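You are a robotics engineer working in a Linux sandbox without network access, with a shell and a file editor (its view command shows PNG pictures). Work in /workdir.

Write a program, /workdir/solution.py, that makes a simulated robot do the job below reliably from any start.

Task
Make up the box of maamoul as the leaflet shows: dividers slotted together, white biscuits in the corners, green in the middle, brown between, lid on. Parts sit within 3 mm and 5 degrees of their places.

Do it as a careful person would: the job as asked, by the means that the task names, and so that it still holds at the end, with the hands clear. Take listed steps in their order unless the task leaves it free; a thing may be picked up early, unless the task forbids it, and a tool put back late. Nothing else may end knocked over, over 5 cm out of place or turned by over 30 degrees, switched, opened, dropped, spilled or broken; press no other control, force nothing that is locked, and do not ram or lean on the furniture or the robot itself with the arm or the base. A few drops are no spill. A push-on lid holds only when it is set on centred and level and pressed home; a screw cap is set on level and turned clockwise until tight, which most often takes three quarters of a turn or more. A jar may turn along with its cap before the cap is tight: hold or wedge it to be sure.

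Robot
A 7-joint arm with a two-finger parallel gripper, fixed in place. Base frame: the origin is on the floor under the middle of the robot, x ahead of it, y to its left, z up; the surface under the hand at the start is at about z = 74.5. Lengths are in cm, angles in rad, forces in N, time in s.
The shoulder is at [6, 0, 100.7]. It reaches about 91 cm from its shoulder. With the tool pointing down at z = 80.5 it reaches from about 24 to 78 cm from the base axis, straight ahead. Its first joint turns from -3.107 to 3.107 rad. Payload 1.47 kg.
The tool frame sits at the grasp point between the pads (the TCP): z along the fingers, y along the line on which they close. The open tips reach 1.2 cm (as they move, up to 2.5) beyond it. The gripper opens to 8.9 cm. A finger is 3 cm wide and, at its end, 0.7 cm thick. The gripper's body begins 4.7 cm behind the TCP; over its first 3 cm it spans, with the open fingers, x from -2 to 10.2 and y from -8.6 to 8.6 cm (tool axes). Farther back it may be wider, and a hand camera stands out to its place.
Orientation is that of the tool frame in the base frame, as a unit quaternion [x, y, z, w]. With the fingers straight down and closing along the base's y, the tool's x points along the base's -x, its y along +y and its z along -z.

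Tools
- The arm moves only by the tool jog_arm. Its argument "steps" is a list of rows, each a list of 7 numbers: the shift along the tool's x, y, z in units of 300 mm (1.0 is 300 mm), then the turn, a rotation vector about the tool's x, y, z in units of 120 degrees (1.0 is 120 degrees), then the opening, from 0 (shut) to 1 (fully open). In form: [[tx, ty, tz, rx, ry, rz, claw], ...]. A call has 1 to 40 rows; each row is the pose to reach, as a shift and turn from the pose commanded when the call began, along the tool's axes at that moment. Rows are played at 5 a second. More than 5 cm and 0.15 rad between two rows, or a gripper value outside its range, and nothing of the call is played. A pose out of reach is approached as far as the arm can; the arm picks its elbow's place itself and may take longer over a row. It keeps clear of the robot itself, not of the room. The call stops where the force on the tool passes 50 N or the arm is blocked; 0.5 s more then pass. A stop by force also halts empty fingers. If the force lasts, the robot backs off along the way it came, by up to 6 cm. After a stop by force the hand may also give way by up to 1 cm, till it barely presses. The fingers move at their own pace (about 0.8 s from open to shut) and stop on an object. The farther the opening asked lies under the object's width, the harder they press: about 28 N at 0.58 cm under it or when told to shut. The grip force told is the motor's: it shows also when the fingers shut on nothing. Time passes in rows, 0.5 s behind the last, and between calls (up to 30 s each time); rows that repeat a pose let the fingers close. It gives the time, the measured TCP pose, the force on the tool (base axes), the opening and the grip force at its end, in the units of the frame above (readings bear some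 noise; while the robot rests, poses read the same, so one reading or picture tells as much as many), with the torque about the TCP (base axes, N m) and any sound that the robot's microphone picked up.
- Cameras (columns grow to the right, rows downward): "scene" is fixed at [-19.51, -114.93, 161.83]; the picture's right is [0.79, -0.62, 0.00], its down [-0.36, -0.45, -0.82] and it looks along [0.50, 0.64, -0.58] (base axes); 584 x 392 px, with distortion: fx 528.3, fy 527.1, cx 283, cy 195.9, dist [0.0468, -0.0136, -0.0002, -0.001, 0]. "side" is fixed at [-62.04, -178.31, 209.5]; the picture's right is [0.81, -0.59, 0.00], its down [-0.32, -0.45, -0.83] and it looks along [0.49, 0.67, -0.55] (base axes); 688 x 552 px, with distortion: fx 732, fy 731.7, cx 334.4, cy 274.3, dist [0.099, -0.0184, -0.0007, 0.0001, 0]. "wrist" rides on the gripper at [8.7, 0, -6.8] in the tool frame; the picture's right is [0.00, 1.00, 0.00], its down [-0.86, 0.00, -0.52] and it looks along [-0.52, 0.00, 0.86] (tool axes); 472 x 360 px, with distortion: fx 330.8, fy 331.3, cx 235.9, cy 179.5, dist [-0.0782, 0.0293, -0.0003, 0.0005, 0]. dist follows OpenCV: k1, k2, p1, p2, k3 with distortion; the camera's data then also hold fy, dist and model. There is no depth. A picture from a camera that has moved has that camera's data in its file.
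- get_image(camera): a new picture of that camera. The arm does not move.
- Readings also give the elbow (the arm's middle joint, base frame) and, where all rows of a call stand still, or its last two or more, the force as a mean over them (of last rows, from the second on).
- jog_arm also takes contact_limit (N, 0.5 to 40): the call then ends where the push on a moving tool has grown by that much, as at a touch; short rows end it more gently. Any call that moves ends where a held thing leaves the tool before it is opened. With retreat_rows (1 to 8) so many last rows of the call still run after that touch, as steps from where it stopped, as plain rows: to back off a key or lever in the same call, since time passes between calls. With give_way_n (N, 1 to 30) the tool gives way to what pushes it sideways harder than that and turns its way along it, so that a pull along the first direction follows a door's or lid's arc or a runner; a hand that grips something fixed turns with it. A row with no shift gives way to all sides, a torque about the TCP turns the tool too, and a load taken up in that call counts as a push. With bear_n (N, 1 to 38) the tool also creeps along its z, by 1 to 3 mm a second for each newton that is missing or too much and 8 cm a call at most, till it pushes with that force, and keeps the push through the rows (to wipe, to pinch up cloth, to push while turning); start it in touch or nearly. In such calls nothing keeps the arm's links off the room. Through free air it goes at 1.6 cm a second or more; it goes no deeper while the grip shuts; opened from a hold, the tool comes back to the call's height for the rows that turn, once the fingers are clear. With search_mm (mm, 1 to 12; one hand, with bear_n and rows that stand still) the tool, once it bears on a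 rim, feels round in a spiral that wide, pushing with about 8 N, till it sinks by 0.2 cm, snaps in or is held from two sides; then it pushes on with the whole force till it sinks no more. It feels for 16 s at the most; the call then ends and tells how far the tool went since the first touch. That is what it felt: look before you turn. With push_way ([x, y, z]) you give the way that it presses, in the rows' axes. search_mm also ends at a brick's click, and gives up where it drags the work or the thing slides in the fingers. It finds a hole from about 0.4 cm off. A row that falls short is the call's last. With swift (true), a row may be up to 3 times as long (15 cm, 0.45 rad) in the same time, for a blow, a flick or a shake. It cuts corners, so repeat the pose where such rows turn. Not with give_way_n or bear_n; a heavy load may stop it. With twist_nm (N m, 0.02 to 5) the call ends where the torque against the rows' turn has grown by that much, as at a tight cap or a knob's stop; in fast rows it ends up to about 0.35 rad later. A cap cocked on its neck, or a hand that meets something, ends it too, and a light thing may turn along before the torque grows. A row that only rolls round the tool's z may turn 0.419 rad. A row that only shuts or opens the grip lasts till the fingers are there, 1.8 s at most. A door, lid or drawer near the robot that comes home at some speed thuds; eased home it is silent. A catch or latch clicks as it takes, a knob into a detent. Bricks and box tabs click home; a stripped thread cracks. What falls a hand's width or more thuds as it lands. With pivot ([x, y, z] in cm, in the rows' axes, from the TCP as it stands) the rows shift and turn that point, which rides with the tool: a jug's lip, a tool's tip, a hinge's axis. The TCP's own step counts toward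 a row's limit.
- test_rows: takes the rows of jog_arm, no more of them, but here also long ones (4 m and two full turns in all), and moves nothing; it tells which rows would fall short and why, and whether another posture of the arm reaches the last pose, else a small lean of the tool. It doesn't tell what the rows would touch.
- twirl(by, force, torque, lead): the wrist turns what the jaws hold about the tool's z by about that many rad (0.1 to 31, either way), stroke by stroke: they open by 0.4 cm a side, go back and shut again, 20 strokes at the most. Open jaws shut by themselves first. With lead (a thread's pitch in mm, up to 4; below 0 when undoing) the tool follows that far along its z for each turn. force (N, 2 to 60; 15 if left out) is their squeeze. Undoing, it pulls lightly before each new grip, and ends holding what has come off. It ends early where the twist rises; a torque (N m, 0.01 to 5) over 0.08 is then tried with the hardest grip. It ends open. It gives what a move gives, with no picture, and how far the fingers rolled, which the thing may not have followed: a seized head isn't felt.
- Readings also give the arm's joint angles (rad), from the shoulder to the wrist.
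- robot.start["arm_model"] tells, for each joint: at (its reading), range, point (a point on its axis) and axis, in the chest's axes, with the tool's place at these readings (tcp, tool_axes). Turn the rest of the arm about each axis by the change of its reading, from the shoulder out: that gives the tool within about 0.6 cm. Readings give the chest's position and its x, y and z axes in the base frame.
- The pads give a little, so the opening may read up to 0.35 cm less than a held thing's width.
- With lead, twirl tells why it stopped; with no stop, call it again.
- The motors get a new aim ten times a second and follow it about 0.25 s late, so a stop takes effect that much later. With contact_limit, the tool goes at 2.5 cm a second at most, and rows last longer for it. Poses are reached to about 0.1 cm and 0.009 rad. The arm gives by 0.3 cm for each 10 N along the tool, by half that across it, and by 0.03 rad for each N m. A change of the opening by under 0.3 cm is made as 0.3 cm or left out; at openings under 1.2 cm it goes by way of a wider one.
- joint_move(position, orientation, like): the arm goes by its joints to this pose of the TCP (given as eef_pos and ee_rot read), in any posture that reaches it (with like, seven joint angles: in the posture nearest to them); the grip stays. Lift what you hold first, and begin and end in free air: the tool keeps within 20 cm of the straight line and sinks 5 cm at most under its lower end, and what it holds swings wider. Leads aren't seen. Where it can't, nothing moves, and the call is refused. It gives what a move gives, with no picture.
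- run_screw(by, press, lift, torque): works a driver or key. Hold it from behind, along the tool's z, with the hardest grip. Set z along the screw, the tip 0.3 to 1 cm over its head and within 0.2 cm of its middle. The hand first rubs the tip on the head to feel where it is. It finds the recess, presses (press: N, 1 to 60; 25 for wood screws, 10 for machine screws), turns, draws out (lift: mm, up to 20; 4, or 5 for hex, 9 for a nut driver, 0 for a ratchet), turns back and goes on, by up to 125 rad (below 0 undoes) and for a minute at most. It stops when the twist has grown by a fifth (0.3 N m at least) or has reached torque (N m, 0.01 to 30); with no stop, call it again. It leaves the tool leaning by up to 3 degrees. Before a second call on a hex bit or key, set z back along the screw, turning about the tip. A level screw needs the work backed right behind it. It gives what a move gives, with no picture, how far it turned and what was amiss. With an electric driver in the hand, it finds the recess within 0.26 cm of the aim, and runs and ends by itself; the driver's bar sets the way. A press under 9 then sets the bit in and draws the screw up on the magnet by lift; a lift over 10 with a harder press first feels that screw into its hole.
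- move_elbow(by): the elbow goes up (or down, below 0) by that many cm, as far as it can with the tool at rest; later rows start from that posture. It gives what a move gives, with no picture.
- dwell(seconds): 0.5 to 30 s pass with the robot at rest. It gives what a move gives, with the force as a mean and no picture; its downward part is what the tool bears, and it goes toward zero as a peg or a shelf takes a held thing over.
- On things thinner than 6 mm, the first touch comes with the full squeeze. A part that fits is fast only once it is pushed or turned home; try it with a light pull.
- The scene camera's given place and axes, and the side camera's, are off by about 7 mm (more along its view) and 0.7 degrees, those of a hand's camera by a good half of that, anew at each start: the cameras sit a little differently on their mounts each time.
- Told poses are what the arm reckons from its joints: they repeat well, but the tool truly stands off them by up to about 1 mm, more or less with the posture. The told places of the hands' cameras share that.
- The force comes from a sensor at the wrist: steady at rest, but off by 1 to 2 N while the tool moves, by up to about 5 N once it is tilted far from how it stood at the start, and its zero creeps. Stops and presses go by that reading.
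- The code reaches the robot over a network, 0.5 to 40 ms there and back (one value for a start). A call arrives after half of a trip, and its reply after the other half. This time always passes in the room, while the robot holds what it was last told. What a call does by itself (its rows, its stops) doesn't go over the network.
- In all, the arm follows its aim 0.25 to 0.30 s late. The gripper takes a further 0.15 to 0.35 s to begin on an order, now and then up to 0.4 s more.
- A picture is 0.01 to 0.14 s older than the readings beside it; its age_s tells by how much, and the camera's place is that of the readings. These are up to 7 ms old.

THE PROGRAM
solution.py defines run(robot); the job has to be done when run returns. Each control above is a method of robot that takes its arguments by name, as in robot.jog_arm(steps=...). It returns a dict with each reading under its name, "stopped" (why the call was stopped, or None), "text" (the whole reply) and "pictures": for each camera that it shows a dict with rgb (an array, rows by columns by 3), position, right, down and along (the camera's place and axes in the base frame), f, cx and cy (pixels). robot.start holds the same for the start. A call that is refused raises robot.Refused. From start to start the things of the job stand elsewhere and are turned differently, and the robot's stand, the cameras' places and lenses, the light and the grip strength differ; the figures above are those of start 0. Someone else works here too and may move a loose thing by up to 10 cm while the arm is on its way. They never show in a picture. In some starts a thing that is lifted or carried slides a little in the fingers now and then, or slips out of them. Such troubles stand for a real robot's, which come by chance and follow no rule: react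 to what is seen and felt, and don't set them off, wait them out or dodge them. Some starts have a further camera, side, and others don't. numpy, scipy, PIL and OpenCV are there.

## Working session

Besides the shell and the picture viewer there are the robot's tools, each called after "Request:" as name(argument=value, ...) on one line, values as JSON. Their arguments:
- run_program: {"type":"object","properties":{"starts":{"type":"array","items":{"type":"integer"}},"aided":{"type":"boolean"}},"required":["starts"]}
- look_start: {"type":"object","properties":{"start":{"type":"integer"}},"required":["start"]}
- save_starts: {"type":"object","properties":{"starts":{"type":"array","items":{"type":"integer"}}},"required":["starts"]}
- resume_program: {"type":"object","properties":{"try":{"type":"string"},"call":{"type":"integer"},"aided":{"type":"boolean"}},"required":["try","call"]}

Start 0 reads:
time: 0.0
eef_pos: [43.26, -16.41, 101.82]
ee_rot: [0.001, 1.0, 0.0, 0.0]
force: [0.0, 0.0, 0.0]
wrist_torque: [0.0, 0.0, 0.0]
opening: 8.88
finger_force: 0.0
joint angles: [-0.745, -0.248, 0.297, 2.142, 0.077, 1.241, 2.662]
elbow: [5.29, 2.69, 130.31]
chest position: [0.02, 0.0, 100.7]
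chest axes: [[1.0, -0.0002, 0.0], [0.0002, 1.0, 0.0], [0.0, 0.0, 1.0]]
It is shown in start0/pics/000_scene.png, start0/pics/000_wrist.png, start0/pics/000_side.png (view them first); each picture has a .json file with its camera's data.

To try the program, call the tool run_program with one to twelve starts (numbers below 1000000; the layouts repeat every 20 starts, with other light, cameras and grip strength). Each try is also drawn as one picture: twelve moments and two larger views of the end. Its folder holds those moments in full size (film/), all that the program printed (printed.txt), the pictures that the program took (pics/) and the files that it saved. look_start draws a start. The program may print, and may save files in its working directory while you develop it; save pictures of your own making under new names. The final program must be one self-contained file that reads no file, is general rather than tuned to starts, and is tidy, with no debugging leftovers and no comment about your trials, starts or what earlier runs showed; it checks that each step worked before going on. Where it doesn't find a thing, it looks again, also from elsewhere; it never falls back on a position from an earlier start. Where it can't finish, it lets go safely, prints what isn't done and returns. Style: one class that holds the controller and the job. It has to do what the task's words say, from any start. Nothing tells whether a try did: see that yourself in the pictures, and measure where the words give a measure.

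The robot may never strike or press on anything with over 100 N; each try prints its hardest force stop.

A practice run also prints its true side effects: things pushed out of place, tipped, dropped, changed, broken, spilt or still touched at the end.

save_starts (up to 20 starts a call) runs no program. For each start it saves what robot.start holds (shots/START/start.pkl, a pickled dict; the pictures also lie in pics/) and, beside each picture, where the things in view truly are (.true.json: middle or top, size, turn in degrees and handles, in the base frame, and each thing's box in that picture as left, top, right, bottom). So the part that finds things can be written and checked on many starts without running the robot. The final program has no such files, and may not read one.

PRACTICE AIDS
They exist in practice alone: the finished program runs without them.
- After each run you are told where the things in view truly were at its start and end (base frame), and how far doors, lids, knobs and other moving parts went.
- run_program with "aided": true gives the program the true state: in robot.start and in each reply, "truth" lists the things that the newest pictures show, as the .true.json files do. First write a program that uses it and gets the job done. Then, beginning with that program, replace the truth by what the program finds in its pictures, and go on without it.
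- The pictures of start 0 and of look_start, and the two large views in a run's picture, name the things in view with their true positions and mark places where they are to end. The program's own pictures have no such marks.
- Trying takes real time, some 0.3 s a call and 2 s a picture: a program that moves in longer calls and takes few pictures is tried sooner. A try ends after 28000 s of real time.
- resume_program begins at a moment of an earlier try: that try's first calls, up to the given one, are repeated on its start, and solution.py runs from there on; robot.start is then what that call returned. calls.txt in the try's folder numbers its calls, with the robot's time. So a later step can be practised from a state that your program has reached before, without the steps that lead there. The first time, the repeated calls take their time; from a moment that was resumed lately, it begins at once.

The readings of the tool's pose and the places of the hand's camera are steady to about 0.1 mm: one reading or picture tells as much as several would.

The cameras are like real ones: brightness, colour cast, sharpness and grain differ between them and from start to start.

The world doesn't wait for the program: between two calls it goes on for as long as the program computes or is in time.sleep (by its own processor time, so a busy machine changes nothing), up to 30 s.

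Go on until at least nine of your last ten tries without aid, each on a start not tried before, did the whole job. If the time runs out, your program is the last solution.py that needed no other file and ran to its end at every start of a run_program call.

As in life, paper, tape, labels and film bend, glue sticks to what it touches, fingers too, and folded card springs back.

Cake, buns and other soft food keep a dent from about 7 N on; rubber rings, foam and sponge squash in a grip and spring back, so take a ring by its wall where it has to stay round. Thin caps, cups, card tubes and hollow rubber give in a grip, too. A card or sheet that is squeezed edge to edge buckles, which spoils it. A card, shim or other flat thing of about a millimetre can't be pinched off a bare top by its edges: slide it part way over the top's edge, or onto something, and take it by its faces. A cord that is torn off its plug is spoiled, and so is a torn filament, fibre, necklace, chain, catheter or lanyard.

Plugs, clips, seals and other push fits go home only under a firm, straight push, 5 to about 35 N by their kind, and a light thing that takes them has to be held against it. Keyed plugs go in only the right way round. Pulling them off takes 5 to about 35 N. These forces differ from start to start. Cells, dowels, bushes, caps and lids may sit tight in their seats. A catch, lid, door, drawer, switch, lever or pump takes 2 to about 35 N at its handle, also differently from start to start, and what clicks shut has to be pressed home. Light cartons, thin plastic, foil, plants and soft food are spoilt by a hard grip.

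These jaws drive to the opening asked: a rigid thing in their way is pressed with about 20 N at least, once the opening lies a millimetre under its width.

```bash
cd /workdir && ls -laR . | head -50 && cat start0/pics/*.json && nproc && free -g && python3 -c "import cv2,numpy,scipy;print(cv2.__version__,numpy.__version__,scipy.__version__)"
```

```text
.:
total 16
drwxr-xr-x  4 agent agent 4096 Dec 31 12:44 .
drwxr-xr-x 22 root  root  4096 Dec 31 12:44 ..
drwxr-xr-x  2 agent agent 4096 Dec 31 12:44 pics
drwxr-xr-x  3 agent agent 4096 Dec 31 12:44 start0

./pics:
total 8
drwxr-xr-x 2 agent agent 4096 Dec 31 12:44 .
drwxr-xr-x 4 agent agent 4096 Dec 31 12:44 ..

./start0:
total 12
drwxr-xr-x 3 agent agent 4096 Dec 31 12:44 .
drwxr-xr-x 4 agent agent 4096 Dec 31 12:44 ..
drwxr-xr-x 2 agent agent 4096 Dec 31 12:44 pics

./start0/pics:
total 1180
drwxr-xr-x 2 agent agent   4096 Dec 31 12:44 .
drwxr-xr-x 3 agent agent   4096 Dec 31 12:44 ..
-rw-r--r-- 1 agent agent    278 Jan  1  1970 000_scene.json
-rw-r--r-- 1 agent agent 344670 Jan  1  1970 000_scene.png
-rw-r--r-- 1 agent agent    276 Jan  1  1970 000_side.json
-rw-r--r-- 1 agent agent 619913 Jan  1  1970 000_side.png
-rw-r--r-- 1 agent agent    275 Jan  1  1970 000_wrist.json
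-rw-r--r-- 1 agent agent 215447 Jan  1  1970 000_wrist.png
{"position": [-19.51, -114.93, 161.83], "right": [0.7876, -0.6162, 0.0], "down": [-0.3557, -0.4547, -0.8165], "along": [0.5031, 0.6431, -0.5773], "f": 528.3, "cx": 283.0, "cy": 195.9, "fy": 527.1, "dist": [0.0468, -0.0136, -0.0002, -0.001, 0], "model": "radial", "age_s": 0.105}{"position": [-62.04, -178.31, 209.5], "right": [0.8087, -0.5882, 0.0], "down": [-0.3247, -0.4465, -0.8338], "along": [0.4904, 0.6743, -0.5521], "f": 732.0, "cx": 334.4, "cy": 274.3, "fy": 731.7, "dist": [0.099, -0.0184, -0.0007, 0.0001, 0], "model": "radial", "age_s": 0.083}{"position": [34.51, -16.42, 108.68], "right": [0.0019, 1.0, -0.0002], "down": [0.8553, -0.0015, 0.5182], "along": [0.5182, -0.0011, -0.8553], "f": 330.8, "cx": 235.9, "cy": 179.5, "fy": 331.3, "dist": [-0.0782, 0.0293, -0.0003, 0.0005, 0], "model": "radial", "age_s": 0.045}2
               total        used        free      shared  buff/cache   available
Mem:               3           0           3           0           0           3
Swap:              0           0           0
4.12.0 2.3.5 1.16.1
```

View /workdir/start0/pics/000_scene.png

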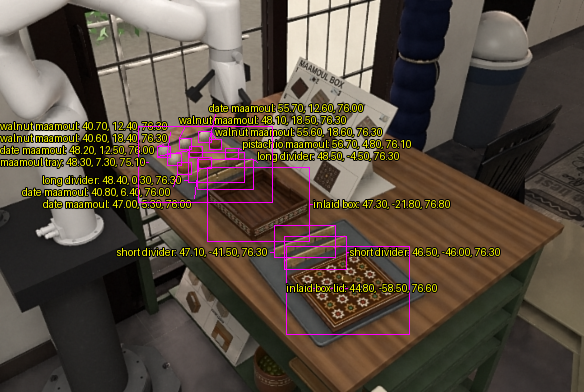

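View /workdir/start0/pics/000_wrist.png

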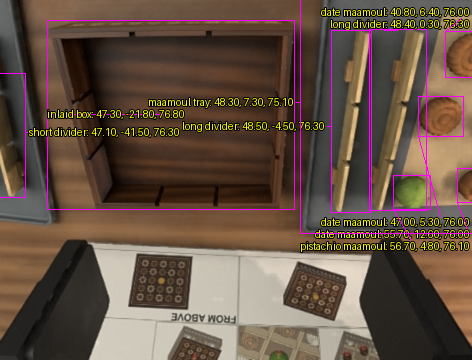

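View /workdir/start0/pics/000_side.png

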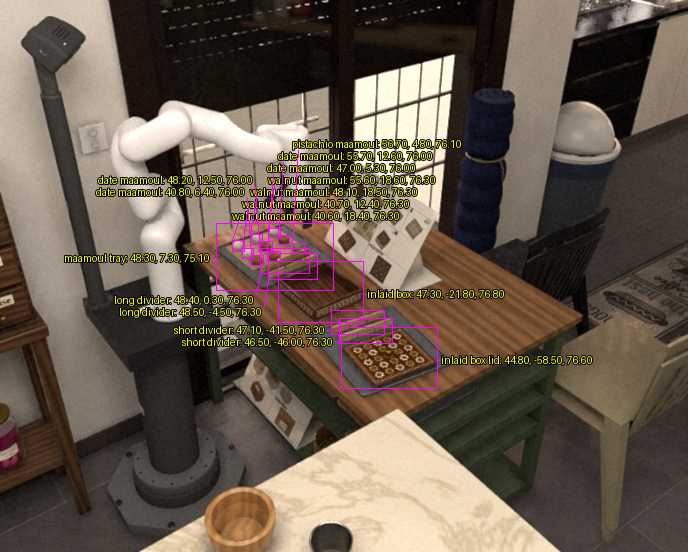

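Request:
save_starts(starts=[0,1,2,3,4,5,6,7,8,9,10,11,12,13,14,15,16,17,18,19])

```text
shots/0: start.pkl, pics/000_scene.true.json, pics/000_wrist.true.json, pics/000_side.true.json
shots/1: start.pkl, pics/000_scene.true.json, pics/000_wrist.true.json, pics/000_side.true.json
shots/2: start.pkl, pics/000_scene.true.json, pics/000_wrist.true.json, pics/000_side.true.json
shots/3: start.pkl, pics/000_scene.true.json, pics/000_wrist.true.json, pics/000_side.true.json
shots/4: start.pkl, pics/000_scene.true.json, pics/000_wrist.true.json, pics/000_side.true.json
shots/5: start.pkl, pics/000_scene.true.json, pics/000_wrist.true.json, pics/000_side.true.json
shots/6: start.pkl, pics/000_scene.true.json, pics/000_wrist.true.json, pics/000_side.true.json
shots/7: start.pkl, pics/000_scene.true.json, pics/000_wrist.true.json, pics/000_side.true.json
shots/8: start.pkl, pics/000_scene.true.json, pics/000_wrist.true.json, pics/000_side.true.json
shots/9: start.pkl, pics/000_scene.true.json, pics/000_wrist.true.json, pics/000_side.true.json
shots/10: start.pkl, pics/000_scene.true.json, pics/000_wrist.true.json, pics/000_side.true.json
shots/11: start.pkl, pics/000_scene.true.json, pics/000_wrist.true.json, pics/000_side.true.json
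shots/12: start.pkl, pics/000_scene.true.json, pics/000_wrist.true.json, pics/000_side.true.json
shots/13: start.pkl, pics/000_scene.true.json, pics/000_wrist.true.json, pics/000_side.true.json
shots/14: start.pkl, pics/000_scene.true.json, pics/000_wrist.true.json, pics/000_side.true.json
shots/15: start.pkl, pics/000_scene.true.json, pics/000_wrist.true.json, pics/000_side.true.json
shots/16: start.pkl, pics/000_scene.true.json, pics/000_wrist.true.json, pics/000_side.true.json
shots/17: start.pkl, pics/000_scene.true.json, pics/000_wrist.true.json, pics/000_side.true.json
shots/18: start.pkl, pics/000_scene.true.json, pics/000_wrist.true.json, pics/000_side.true.json
shots/19: start.pkl, pics/000_scene.true.json, pics/000_wrist.true.json, pics/000_side.true.json
```

```bash
cd /workdir && ls -R shots | head -40; cat shots/0/pics/*wrist.true.json
```

```text
shots:
0
1
10
11
12
13
14
15
16
17
18
19
2
3
4
5
6
7
8
9

shots/0:
pics
start.pkl

shots/0/pics:
000_scene.json
000_scene.png
000_scene.true.json
000_side.json
000_side.png
000_side.true.json
000_wrist.json
000_wrist.png
000_wrist.true.json

shots/1:
pics
start.pkl
{"time_s": 0.0, "things": [{"name": "inlaid box", "centre": [47.3, -21.8, 76.8], "size": [20.4, 18.6, 4.6], "yaw": -90.0, "tilt": 0, "foot_top_z": [74.5, 79.1], "box": [47, 20, 294, 209]}, {"name": "long divider", "centre": [48.4, 0.3, 76.3], "size": [19.5, 0.4, 2.6], "yaw": 1.0, "tilt": 0, "foot_top_z": [75.0, 77.6], "box": [369, 29, 426, 210]}, {"name": "short divider", "centre": [47.1, -41.5, 76.3], "size": [17.7, 0.4, 2.6], "yaw": -8.0, "tilt": 0, "foot_top_z": [75.0, 77.6], "box": [-6, 73, 25, 197]}, {"name": "long divider", "centre": [48.5, -4.5, 76.3], "size": [19.5, 0.4, 2.6], "yaw": 1.0, "tilt": 0, "foot_top_z": [75.0, 77.6], "box": [331, 30,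 371, 212]}, {"name": "short divider", "centre": [46.5, -46.0, 76.3], "size": [17.7, 0.4, 2.6], "yaw": -8.0, "tilt": 0, "foot_top_z": [75.0, 77.6]}, {"name": "walnut maamoul", "centre": [40.6, 18.4, 76.3], "size": [4.0, 4.0, 2.6], "yaw": -89.0, "tilt": 0, "foot_top_z": [75.0, 77.6]}, {"name": "walnut maamoul", "centre": [40.7, 12.4, 76.3], "size": [4.0, 4.0, 2.6], "yaw": -52.0, "tilt": 0, "foot_top_z": [75.0, 77.6]}, {"name": "walnut maamoul", "centre": [48.1, 18.5, 76.3], "size": [4.0, 4.0, 2.6], "yaw": -15.0, "tilt": 0, "foot_top_z": [75.0, 77.6]}, {"name": "walnut maamoul", "centre": [55.6, 18.6, 76.3], "size": [4.0, 4.0, 2.6], "yaw": 22.0, "tilt": 0, "foot_top_z": [75.0, 77.6]}, {"name": "date maamoul", "centre": [40.8, 6.4, 76.0], "size": [4.0, 4.0, 2.0], "yaw": -89.0, "tilt": 0, "foot_top_z": [75.0, 77.0], "box": [445, 31, 477, 77]}, {"name": "date maamoul", "centre": [48.2, 12.5, 76.0], "size": [4.0, 4.0, 2.0], "yaw": -52.0, "tilt": 0, "foot_top_z": [75.0, 77.0]}, {"name": "date maamoul", "centre": [47.0, 5.3, 76.0], "size": [4.0, 4.0, 2.0], "yaw": -123.0, "tilt": 0, "foot_top_z": [75.0, 77.0], "box": [418, 96, 463, 136]}, {"name": "date maamoul", "centre": [55.7, 12.6, 76.0], "size": [4.0, 4.0, 2.0], "yaw": 22.0, "tilt": 0, "foot_top_z": [75.0, 77.0], "box": [457, 168, 478, 202]}, {"name": "pistachio maamoul", "centre": [56.7, 4.8, 76.1], "size": [4.0, 4.0, 2.2], "yaw": -99.0, "tilt": 0, "foot_top_z": [75.0, 77.2], "box": [393, 175, 430, 209]}, {"name": "inlaid box lid", "centre": [44.8, -58.5, 76.6], "size": [20.4, 18.6, 3.3], "yaw": -8.0, "tilt": 0, "foot_top_z": [75.0, 78.3]}, {"name": "maamoul tray", "centre": [48.3, 7.3, 75.1], "size": [31.0, 29.0, 1.3], "yaw": -89.0, "tilt": 0, "foot_top_z": [74.5, 75.8], "box": [300, -6, 478, 233]}]}
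```

```bash
cd /workdir && cat > /tmp/a.py <<'E'
import json,pickle,numpy as np,cv2
for s in range(20):
    d=pickle.load(open(f'shots/{s}/start.pkl','rb'))
    if s==0:
        for k,v in d.items():
            if k!='pictures': print(k,v)
        print({k:v for k,v in d['pictures']['wrist'].items() if k!='rgb'})
    t=json.load(open(f'shots/{s}/pics/000_scene.true.json'))
    print('---',s,d['eef_pos'],d['ee_rot'],d.get('chest position'),{k:v['rgb'].shape for k,v in d['pictures'].items()}, d['pictures']['wrist']['f'],d['pictures']['scene']['position'])
    for th in t['things']:
        if 'maamoul' in th['name'] and 'tray' not in th['name'] and 'pist' not in th['name']: continue
        print('   ',th['name'],th['centre'],th['size'],th['yaw'],th['foot_top_z'],{k:v for k,v in th.items() if k not in('name','centre','size','yaw','foot_top_z','box','tilt')})
E
python3 /tmp/a.py
```

```text
stopped None
text time: 0.0
eef_pos: [43.26, -16.41, 101.82]
ee_rot: [0.001, 1.0, 0.0, 0.0]
force: [0.0, 0.0, 0.0]
wrist_torque: [0.0, 0.0, 0.0]
opening: 8.88
finger_force: 0.0
joint angles: [-0.745, -0.248, 0.297, 2.142, 0.077, 1.241, 2.662]
elbow: [5.29, 2.69, 130.31]
chest position: [0.02, 0.0, 100.7]
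chest axes: [[1.0, -0.0002, 0.0], [0.0002, 1.0, 0.0], [0.0, 0.0, 1.0]]
time 0.0
eef_pos [43.26, -16.41, 101.82]
ee_rot [0.001, 1.0, 0.0, 0.0]
force [0.0, 0.0, 0.0]
wrist_torque [0.0, 0.0, 0.0]
opening 8.88
finger_force 0.0
joint angles [-0.745, -0.248, 0.297, 2.142, 0.077, 1.241, 2.662]
elbow [5.29, 2.69, 130.31]
chest position [0.02, 0.0, 100.7]
chest axes [[1.0, -0.0002, 0.0], [0.0002, 1.0, 0.0], [0.0, 0.0, 1.0]]
arm_model {'at': [-0.74456, -0.24836, 0.29688, 2.141, 0.07662, 1.24006, 2.66198], 'range': [[-3.05433, 3.05433], [-2.02458, 2.05949], [-3.05433, 3.05433], [-0.05236, 3.15905], [-3.05433, 3.05433], [-1.65806, 3.10669], [-3.05433, 3.05433]], 'point': [[6.0, 0.0, 0.0], [6.0, 0.0, 0.0], [0.7, 4.88, 28.4], [5.32, 2.71, 29.64], [36.54, -12.91, 25.8], [36.54, -12.91, 25.8], [43.27, -16.43, 16.09]], 'axis': [[0.0, 0.0, 1.0], [0.6777, 0.7354, 0.0], [-0.1808, 0.1666, 0.9693], [0.4395, 0.8954, -0.0719], [0.8383, -0.4376, -0.3254], [0.4629, 0.8864, 0.0004], [-0.0005, 0.0007, -1.0]], 'slides': [False, False, False, False, False, False, False], 'tcp': [43.26, -16.41, 1.11], 'tool_axes': [[-1.0, 0.0017, 0.0005], [0.0017, 1.0, 0.0007], [-0.0005, 0.0007, -1.0]]}
{'position': array([ 34.51, -16.42, 108.68]), 'right': array([ 1.9e-03,  1.0e+00, -2.0e-04]), 'down': array([ 0.8553, -0.0015,  0.5182]), 'along': array([ 0.5182, -0.0011, -0.8553]), 'f': 330.8, 'cx': 235.9, 'cy': 179.5, 'fy': 331.3, 'dist': array([-0.0782,  0.0293, -0.0003,  0.0005,  0.    ]), 'model': 'radial', 'age_s': 0.045}
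--- 0 [43.26, -16.41, 101.82] [0.001, 1.0, 0.0, 0.0] [0.02, 0.0, 100.7] {'scene': (392, 584, 3), 'wrist': (360, 472, 3), 'side': (552, 688, 3)} 330.8 [ -19.51 -114.93  161.83]
    inlaid box [47.3, -21.8, 76.8] [20.4, 18.6, 4.6] -90.0 [74.5, 79.1] {}
    long divider [48.4, 0.3, 76.3] [19.5, 0.4, 2.6] 1.0 [75.0, 77.6] {}
    short divider [47.1, -41.5, 76.3] [17.7, 0.4, 2.6] -8.0 [75.0, 77.6] {}
    long divider [48.5, -4.5, 76.3] [19.5, 0.4, 2.6] 1.0 [75.0, 77.6] {}
    short divider [46.5, -46.0, 76.3] [17.7, 0.4, 2.6] -8.0 [75.0, 77.6] {}
    pistachio maamoul [56.7, 4.8, 76.1] [4.0, 4.0, 2.2] -99.0 [75.0, 77.2] {}
    inlaid box lid [44.8, -58.5, 76.6] [20.4, 18.6, 3.3] -8.0 [75.0, 78.3] {}
    maamoul tray [48.3, 7.3, 75.1] [31.0, 29.0, 1.3] -89.0 [74.5, 75.8] {}
--- 1 [20.53, 33.35, 100.13] [0.0, 1.0, 0.0, 0.0] [-0.01, 0.01, 100.7] {'scene': (392, 584, 3), 'wrist': (360, 472, 3), 'side': (552, 688, 3)} 330.8 [ 30.86 -87.41 143.64]
    inlaid box [53.1, -8.1, 76.8] [20.4, 18.6, 4.6] -90.0 [74.5, 79.1] {}
    long divider [48.0, 14.8, 76.3] [19.5, 0.4, 2.6] -2.0 [75.0, 77.6] {}
    short divider [42.9, -26.4, 76.3] [17.7, 0.4, 2.6] 9.0 [75.0, 77.6] {}
    long divider [47.8, 10.0, 76.3] [19.5, 0.4, 2.6] -2.0 [75.0, 77.6] {}
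    short divider [43.6, -30.9, 76.3] [17.7, 0.4, 2.6] 9.0 [75.0, 77.6] {}
    pistachio maamoul [55.7, 20.7, 76.1] [4.0, 4.0, 2.2] -92.0 [75.0, 77.2] {}
    inlaid box lid [45.7, -43.3, 76.6] [20.4, 18.6, 3.3] 9.0 [75.0, 78.3] {}
    maamoul tray [48.3, 21.8, 75.1] [31.0, 29.0, 1.3] -92.0 [74.5, 75.8] {}
--- 2 [36.13, 38.97, 102.42] [-0.001, 1.0, 0.0, 0.0] [0.01, 0.01, 100.7] {'scene': (392, 584, 3), 'wrist': (360, 472, 3), 'side': (552, 688, 3)} 330.8 [ 61.76 -55.03 140.1 ]
    inlaid box [45.0, 29.0, 76.8] [20.4, 18.6, 4.6] -41.0 [74.5, 79.1] {}
    long divider [31.3, 45.8, 76.3] [19.5, 0.4, 2.6] 45.0 [75.0, 77.6] {}
    short divider [60.7, 15.5, 76.3] [17.7, 0.4, 2.6] 44.0 [75.0, 77.6] {}
    long divider [34.7, 42.4, 76.3] [19.5, 0.4, 2.6] 45.0 [75.0, 77.6] {}
    short divider [63.9, 12.2, 76.3] [17.7, 0.4, 2.6] 44.0 [75.0, 77.6] {}
    pistachio maamoul [32.2, 55.4, 76.1] [4.0, 4.0, 2.2] -45.0 [75.0, 77.2] {}
    inlaid box lid [71.3, 3.2, 76.6] [20.4, 18.6, 3.3] -138.0 [75.0, 78.3] {}
    maamoul tray [26.4, 50.7, 75.1] [31.0, 29.0, 1.3] -45.0 [74.5, 75.8] {}
--- 3 [38.89, 4.48, 107.77] [0.0, 1.0, 0.001, 0.0] [-0.01, -0.01, 100.7] {'scene': (392, 584, 3), 'wrist': (360, 472, 3), 'side': (552, 688, 3)} 330.8 [ 91.22  40.62 167.13]
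    inlaid box [47.4, 6.6, 76.8] [20.4, 18.6, 4.6] -109.0 [74.5, 79.1] {}
    long divider [49.5, 30.2, 76.3] [19.5, 0.4, 2.6] 0.0 [75.0, 77.6] {}
    short divider [45.9, -12.9, 76.3] [17.7, 0.4, 2.6] 5.0 [75.0, 77.6] {}
    long divider [49.5, 25.4, 76.3] [19.5, 0.4, 2.6] 0.0 [75.0, 77.6] {}
    short divider [46.3, -17.5, 76.3] [17.7, 0.4, 2.6] 5.0 [75.0, 77.6] {}
    pistachio maamoul [57.0, 36.4, 76.1] [4.0, 4.0, 2.2] -90.0 [75.0, 77.2] {}
    inlaid box lid [47.4, -30.0, 76.6] [20.4, 18.6, 3.3] 5.0 [75.0, 78.3] {}
    divider tray [47.0, -25.0, 75.1] [31.0, 29.0, 1.3] -85.0 [74.5, 75.8] {}
--- 4 [23.95, 28.31, 108.94] [0.0, 1.0, 0.0, 0.0] [-0.01, -0.0, 100.68] {'scene': (392, 584, 3), 'wrist': (360, 472, 3), 'side': (552, 688, 3)} 330.8 [ 54.7  -82.15 158.37]
    inlaid box [43.2, 33.7, 76.8] [20.4, 18.6, 4.6] -44.0 [74.5, 79.1] {}
    long divider [26.2, 47.8, 76.3] [19.5, 0.4, 2.6] 43.0 [75.0, 77.6] {}
    short divider [56.1, 21.1, 76.3] [17.7, 0.4, 2.6] 37.0 [75.0, 77.6] {}
    long divider [29.5, 44.3, 76.3] [19.5, 0.4, 2.6] 43.0 [75.0, 77.6] {}
    short divider [58.9, 17.4, 76.3] [17.7, 0.4, 2.6] 37.0 [75.0, 77.6] {}
    pistachio maamoul [27.5, 57.4, 76.1] [4.0, 4.0, 2.2] -47.0 [75.0, 77.2] {}
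    inlaid box lid [66.4, 7.3, 76.6] [20.4, 18.6, 3.3] 37.0 [75.0, 78.3] {}
    maamoul tray [21.4, 52.9, 75.1] [31.0, 29.0, 1.3] -47.0 [74.5, 75.8] {}
--- 5 [10.4, 42.68, 100.74] [0.001, 1.0, -0.002, -0.001] [-0.0, -0.01, 100.72] {'scene': (392, 584, 3), 'wrist': (360, 472, 3), 'side': (552, 688, 3)} 330.8 [ 84.14 -82.19 163.46]
    inlaid box [49.9, 23.8, 76.8] [20.4, 18.6, 4.6] -50.0 [74.5, 79.1] {}
    long divider [34.8, 42.2, 76.3] [19.5, 0.4, 2.6] 45.0 [75.0, 77.6] {}
    short divider [64.9, 12.7, 76.3] [17.7, 0.4, 2.6] 36.0 [75.0, 77.6] {}
    long divider [38.2, 38.8, 76.3] [19.5, 0.4, 2.6] 45.0 [75.0, 77.6] {}
    short divider [67.6, 8.9, 76.3] [17.7, 0.4, 2.6] 36.0 [75.0, 77.6] {}
    pistachio maamoul [35.8, 51.9, 76.1] [4.0, 4.0, 2.2] -45.0 [75.0, 77.2] {}
    inlaid box lid [75.0, -1.3, 76.6] [20.4, 18.6, 3.3] 36.0 [75.0, 78.3] {}
    maamoul tray [29.9, 47.2, 75.1] [31.0, 29.0, 1.3] -45.0 [74.5, 75.8] {}
--- 6 [45.19, 10.07, 104.99] [0.0, 1.0, 0.0, 0.0] [0.01, -0.01, 100.71] {'scene': (392, 584, 3), 'wrist': (360, 472, 3), 'side': (552, 688, 3)} 330.8 [ 76.36 -53.9  143.5 ]
    inlaid box [53.9, 23.8, 76.8] [20.4, 18.6, 4.6] -42.0 [74.5, 79.1] {}
    long divider [35.6, 42.0, 76.3] [19.5, 0.4, 2.6] 46.0 [75.0, 77.6] {}
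    short divider [63.4, 10.3, 76.3] [17.7, 0.4, 2.6] 42.0 [75.0, 77.6] {}
    long divider [39.1, 38.6, 76.3] [19.5, 0.4, 2.6] 46.0 [75.0, 77.6] {}
    short divider [66.5, 6.9, 76.3] [17.7, 0.4, 2.6] 42.0 [75.0, 77.6] {}
    pistachio maamoul [36.4, 51.7, 76.1] [4.0, 4.0, 2.2] -44.0 [75.0, 77.2] {}
    inlaid box lid [75.0, -2.4, 76.6] [20.4, 18.6, 3.3] 42.0 [75.0, 78.3] {}
    divider tray [71.6, 1.3, 75.1] [31.0, 29.0, 1.3] -48.0 [74.5, 75.8] {}
--- 7 [45.31, 9.62, 103.38] [0.001, 1.0, 0.0, 0.0] [0.0, 0.0, 100.7] {'scene': (392, 584, 3), 'wrist': (360, 472, 3), 'side': (552, 688, 3)} 330.8 [ 96.47  39.   156.1 ]
    inlaid box [52.3, -0.9, 76.8] [20.4, 18.6, 4.6] -94.0 [74.5, 79.1] {}
    long divider [49.5, 20.2, 76.3] [19.5, 0.4, 2.6] 0.0 [75.0, 77.6] {}
    short divider [47.6, -19.3, 76.3] [17.7, 0.4, 2.6] -6.0 [75.0, 77.6] {}
    long divider [49.5, 15.4, 76.3] [19.5, 0.4, 2.6] 0.0 [75.0, 77.6] {}
    short divider [47.2, -23.9, 76.3] [17.7, 0.4, 2.6] -6.0 [75.0, 77.6] {}
    pistachio maamoul [57.0, 26.4, 76.1] [4.0, 4.0, 2.2] -90.0 [75.0, 77.2] {}
    inlaid box lid [45.9, -36.4, 76.6] [20.4, 18.6, 3.3] -6.0 [75.0, 78.3] {}
    maamoul tray [49.5, 27.2, 75.1] [31.0, 29.0, 1.3] -90.0 [74.5, 75.8] {}
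--- 8 [44.61, -12.28, 108.4] [0.001, 1.0, 0.0, 0.0] [-0.01, -0.01, 100.7] {'scene': (392, 584, 3), 'wrist': (360, 472, 3), 'side': (552, 688, 3)} 330.8 [ -5.04 -89.27 177.84]
    inlaid box [51.0, -8.0, 76.8] [20.4, 18.6, 4.6] -86.0 [74.5, 79.1] {}
    long divider [49.5, 15.2, 76.3] [19.5, 0.4, 2.6] 0.0 [75.0, 77.6] {}
    short divider [43.8, -25.0, 76.3] [17.7, 0.4, 2.6] 1.0 [75.0, 77.6] {}
    long divider [49.5, 10.4, 76.3] [19.5, 0.4, 2.6] 0.0 [75.0, 77.6] {}
    short divider [43.9, -29.6, 76.3] [17.7, 0.4, 2.6] 1.0 [75.0, 77.6] {}
    pistachio maamoul [57.0, 21.4, 76.1] [4.0, 4.0, 2.2] -90.0 [75.0, 77.2] {}
    inlaid box lid [44.2, -42.2, 76.6] [20.4, 18.6, 3.3] 1.0 [75.0, 78.3] {}
    divider tray [44.1, -37.2, 75.1] [31.0, 29.0, 1.3] -89.0 [74.5, 75.8] {}
--- 9 [4.28, 46.27, 104.96] [0.0, 1.0, 0.0, 0.0] [-0.01, 0.01, 100.7] {'scene': (392, 584, 3), 'wrist': (360, 472, 3), 'side': (552, 688, 3)} 330.8 [ 66.59 -41.75 149.21]
    inlaid box [48.6, 35.9, 76.8] [20.4, 18.6, 4.6] -33.0 [74.5, 79.1] {}
    long divider [31.7, 54.1, 76.3] [19.5, 0.4, 2.6] 45.0 [75.0, 77.6] {}
    short divider [60.5, 21.0, 76.3] [17.7, 0.4, 2.6] 41.0 [75.0, 77.6] {}
    long divider [35.1, 50.7, 76.3] [19.5, 0.4, 2.6] 45.0 [75.0, 77.6] {}
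    short divider [63.6, 17.6, 76.3] [17.7, 0.4, 2.6] 41.0 [75.0, 77.6] {}
    pistachio maamoul [32.7, 63.8, 76.1] [4.0, 4.0, 2.2] -45.0 [75.0, 77.2] {}
    inlaid box lid [71.9, 8.1, 76.6] [20.4, 18.6, 3.3] 41.0 [75.0, 78.3] {}
    maamoul tray [26.8, 59.1, 75.1] [31.0, 29.0, 1.3] -45.0 [74.5, 75.8] {}
--- 10 [15.13, 39.03, 107.09] [-0.001, 1.0, 0.0, 0.0] [0.01, 0.0, 100.69] {'scene': (392, 584, 3), 'wrist': (360, 472, 3), 'side': (552, 688, 3)} 330.8 [ 60.12 -43.15 145.74]
    inlaid box [50.4, 39.1, 76.8] [20.4, 18.6, 4.6] -46.0 [74.5, 79.1] {}
    long divider [35.8, 57.0, 76.3] [19.5, 0.4, 2.6] 45.0 [75.0, 77.6] {}
    short divider [64.6, 24.9, 76.3] [17.7, 0.4, 2.6] 35.0 [75.0, 77.6] {}
    long divider [39.2, 53.6, 76.3] [19.5, 0.4, 2.6] 45.0 [75.0, 77.6] {}
    short divider [67.3, 21.1, 76.3] [17.7, 0.4, 2.6] 35.0 [75.0, 77.6] {}
    pistachio maamoul [38.6, 67.3, 76.1] [4.0, 4.0, 2.2] 111.0 [75.0, 77.2] {}
    inlaid box lid [74.6, 10.9, 76.6] [20.4, 18.6, 3.3] 35.0 [75.0, 78.3] {}
    maamoul tray [30.9, 61.9, 75.1] [31.0, 29.0, 1.3] -45.0 [74.5, 75.8] {}
--- 11 [42.25, 21.48, 104.54] [0.0, 1.0, 0.0, 0.0] [0.01, -0.0, 100.7] {'scene': (392, 584, 3), 'wrist': (360, 472, 3), 'side': (552, 688, 3)} 330.8 [105.5   26.29 167.15]
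    inlaid box [51.6, 42.6, 76.8] [20.4, 18.6, 4.6] -42.0 [74.5, 79.1] {}
    long divider [34.2, 55.5, 76.3] [19.5, 0.4, 2.6] 43.0 [75.0, 77.6] {}
    short divider [64.6, 27.7, 76.3] [17.7, 0.4, 2.6] 30.0 [75.0, 77.6] {}
    long divider [37.4, 51.9, 76.3] [19.5, 0.4, 2.6] 43.0 [75.0, 77.6] {}
    short divider [66.9, 23.8, 76.3] [17.7, 0.4, 2.6] 30.0 [75.0, 77.6] {}
    pistachio maamoul [37.3, 64.3, 76.1] [4.0, 4.0, 2.2] -23.0 [75.0, 77.2] {}
    inlaid box lid [73.3, 12.9, 76.6] [20.4, 18.6, 3.3] 30.0 [75.0, 78.3] {}
    divider tray [70.7, 17.2, 75.1] [31.0, 29.0, 1.3] -60.0 [74.5, 75.8] {}
--- 12 [-1.87, 36.01, 105.93] [-0.001, 1.0, -0.001, 0.0] [0.0, -0.01, 100.7] {'scene': (392, 584, 3), 'wrist': (360, 472, 3), 'side': (552, 688, 3)} 330.8 [ 49.74 -41.69 168.15]
    inlaid box [51.1, 27.4, 76.8] [20.4, 18.6, 4.6] -47.0 [74.5, 79.1] {}
    long divider [33.4, 41.1, 76.3] [19.5, 0.4, 2.6] 46.0 [75.0, 77.6] {}
    short divider [64.8, 13.2, 76.3] [17.7, 0.4, 2.6] 31.0 [75.0, 77.6] {}
    long divider [36.9, 37.8, 76.3] [19.5, 0.4, 2.6] 46.0 [75.0, 77.6] {}
    short divider [67.1, 9.3, 76.3] [17.7, 0.4, 2.6] 31.0 [75.0, 77.6] {}
    pistachio maamoul [34.2, 50.8, 76.1] [4.0, 4.0, 2.2] -44.0 [75.0, 77.2] {}
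    inlaid box lid [73.6, -1.5, 76.6] [20.4, 18.6, 3.3] 31.0 [75.0, 78.3] {}
    maamoul tray [28.4, 46.0, 75.1] [31.0, 29.0, 1.3] -44.0 [74.5, 75.8] {}
--- 13 [37.09, 30.65, 101.43] [0.0, 1.0, 0.0, 0.0] [0.0, -0.01, 100.7] {'scene': (392, 584, 3), 'wrist': (360, 472, 3), 'side': (552, 688, 3)} 330.8 [ 47.96 -82.12 174.43]
    inlaid box [53.2, 29.8, 76.8] [20.4, 18.6, 4.6] -38.0 [74.5, 79.1] {}
    long divider [34.8, 42.2, 76.3] [19.5, 0.4, 2.6] 45.0 [75.0, 77.6] {}
    short divider [60.4, 9.0, 76.3] [17.7, 0.4, 2.6] 59.0 [75.0, 77.6] {}
    long divider [38.2, 38.8, 76.3] [19.5, 0.4, 2.6] 45.0 [75.0, 77.6] {}
    short divider [64.4, 6.7, 76.3] [17.7, 0.4, 2.6] 59.0 [75.0, 77.6] {}
    pistachio maamoul [36.7, 50.9, 76.1] [4.0, 4.0, 2.2] -73.0 [75.0, 77.2] {}
    inlaid box lid [75.1, 0.1, 76.6] [20.4, 18.6, 3.3] 59.0 [75.0, 78.3] {}
    maamoul tray [29.9, 47.2, 75.1] [31.0, 29.0, 1.3] -45.0 [74.5, 75.8] {}
--- 14 [42.76, 31.92, 99.96] [0.0, 1.0, 0.0, -0.001] [0.03, 0.01, 100.7] {'scene': (392, 584, 3), 'wrist': (360, 472, 3), 'side': (552, 688, 3)} 330.8 [-14.3  -80.13 168.22]
    inlaid box [51.9, 6.7, 76.8] [20.4, 18.6, 4.6] -92.0 [74.5, 79.1] {}
    long divider [49.5, 29.9, 76.3] [19.5, 0.4, 2.6] 0.0 [75.0, 77.6] {}
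    short divider [47.9, -11.2, 76.3] [17.7, 0.4, 2.6] -5.0 [75.0, 77.6] {}
    long divider [49.5, 25.1, 76.3] [19.5, 0.4, 2.6] 0.0 [75.0, 77.6] {}
    short divider [47.5, -15.8, 76.3] [17.7, 0.4, 2.6] -5.0 [75.0, 77.6] {}
    pistachio maamoul [57.1, 36.1, 76.1] [4.0, 4.0, 2.2] -90.0 [75.0, 77.2] {}
    inlaid box lid [46.4, -28.3, 76.6] [20.4, 18.6, 3.3] -5.0 [75.0, 78.3] {}
    maamoul tray [49.6, 36.9, 75.1] [31.0, 29.0, 1.3] -90.0 [74.5, 75.8] {}
--- 15 [15.51, 43.12, 105.52] [0.0, 1.0, 0.0, 0.0] [0.02, 0.02, 100.7] {'scene': (392, 584, 3), 'wrist': (360, 472, 3), 'side': (552, 688, 3)} 330.8 [ 33.57 -51.41 149.3 ]
    inlaid box [54.1, 29.1, 76.8] [20.4, 18.6, 4.6] -38.0 [74.5, 79.1] {}
    long divider [34.5, 41.1, 76.3] [19.5, 0.4, 2.6] 46.0 [75.0, 77.6] {}
    short divider [63.1, 13.3, 76.3] [17.7, 0.4, 2.6] 44.0 [75.0, 77.6] {}
    long divider [38.0, 37.8, 76.3] [19.5, 0.4, 2.6] 46.0 [75.0, 77.6] {}
    short divider [66.4, 10.0, 76.3] [17.7, 0.4, 2.6] 44.0 [75.0, 77.6] {}
    pistachio maamoul [35.3, 50.8, 76.1] [4.0, 4.0, 2.2] -44.0 [75.0, 77.2] {}
    inlaid box lid [75.1, 1.0, 76.6] [20.4, 18.6, 3.3] 44.0 [75.0, 78.3] {}
    maamoul tray [29.5, 46.0, 75.1] [31.0, 29.0, 1.3] -44.0 [74.5, 75.8] {}
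--- 16 [24.72, 30.72, 109.85] [0.001, 1.0, 0.0, 0.0] [-0.01, 0.0, 100.7] {'scene': (392, 584, 3), 'wrist': (360, 472, 3), 'side': (552, 688, 3)} 330.8 [  3.67 -78.9  146.73]
    inlaid box [49.5, -11.2, 76.8] [20.4, 18.6, 4.6] -83.0 [74.5, 79.1] {}
    long divider [49.5, 10.2, 76.3] [19.5, 0.4, 2.6] 0.0 [75.0, 77.6] {}
    short divider [45.9, -28.9, 76.3] [17.7, 0.4, 2.6] 2.0 [75.0, 77.6] {}
    long divider [49.5, 5.4, 76.3] [19.5, 0.4, 2.6] 0.0 [75.0, 77.6] {}
    short divider [46.1, -33.5, 76.3] [17.7, 0.4, 2.6] 2.0 [75.0, 77.6] {}
    pistachio maamoul [57.0, 16.4, 76.1] [4.0, 4.0, 2.2] -90.0 [75.0, 77.2] {}
    inlaid box lid [46.6, -46.1, 76.6] [20.4, 18.6, 3.3] 2.0 [75.0, 78.3] {}Traceback (most recent call last):
  File "/tmp/a.py", line 12, in <module>
    print('   ',th['name'],th['centre'],th['size'],th['yaw'],th['foot_top_z'],{k:v for k,v in th.items() if k not in('name','centre','size','yaw','foot_top_z','box','tilt')})
                                        ~~^^^^^^^^
KeyError: 'size'
```

```bash
cd /workdir && mkdir -p v && cat > /tmp/b.py <<'E'
import json,pickle,numpy as np,cv2
for cam in ('wrist','scene'):
  for part in range(2):
    ims=[]
    for s in range(part*10,part*10+10):
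        d=pickle.load(open(f'shots/{s}/start.pkl','rb'))
        im=cv2.resize(d['pictures'][cam]['rgb'][:,:,::-1],(500,370))
        cv2.putText(im,str(s),(5,25),0,0.8,(0,255,255),2)
        ims.append(im)
    ims+= [ims[0]*0]*2
    cv2.imwrite(f'v/{cam}{part}.png',np.vstack([np.hstack(ims[i*4:i*4+4]) for i in range(3)]))
E
python3 /tmp/b.py
```

```text
(no output)
```

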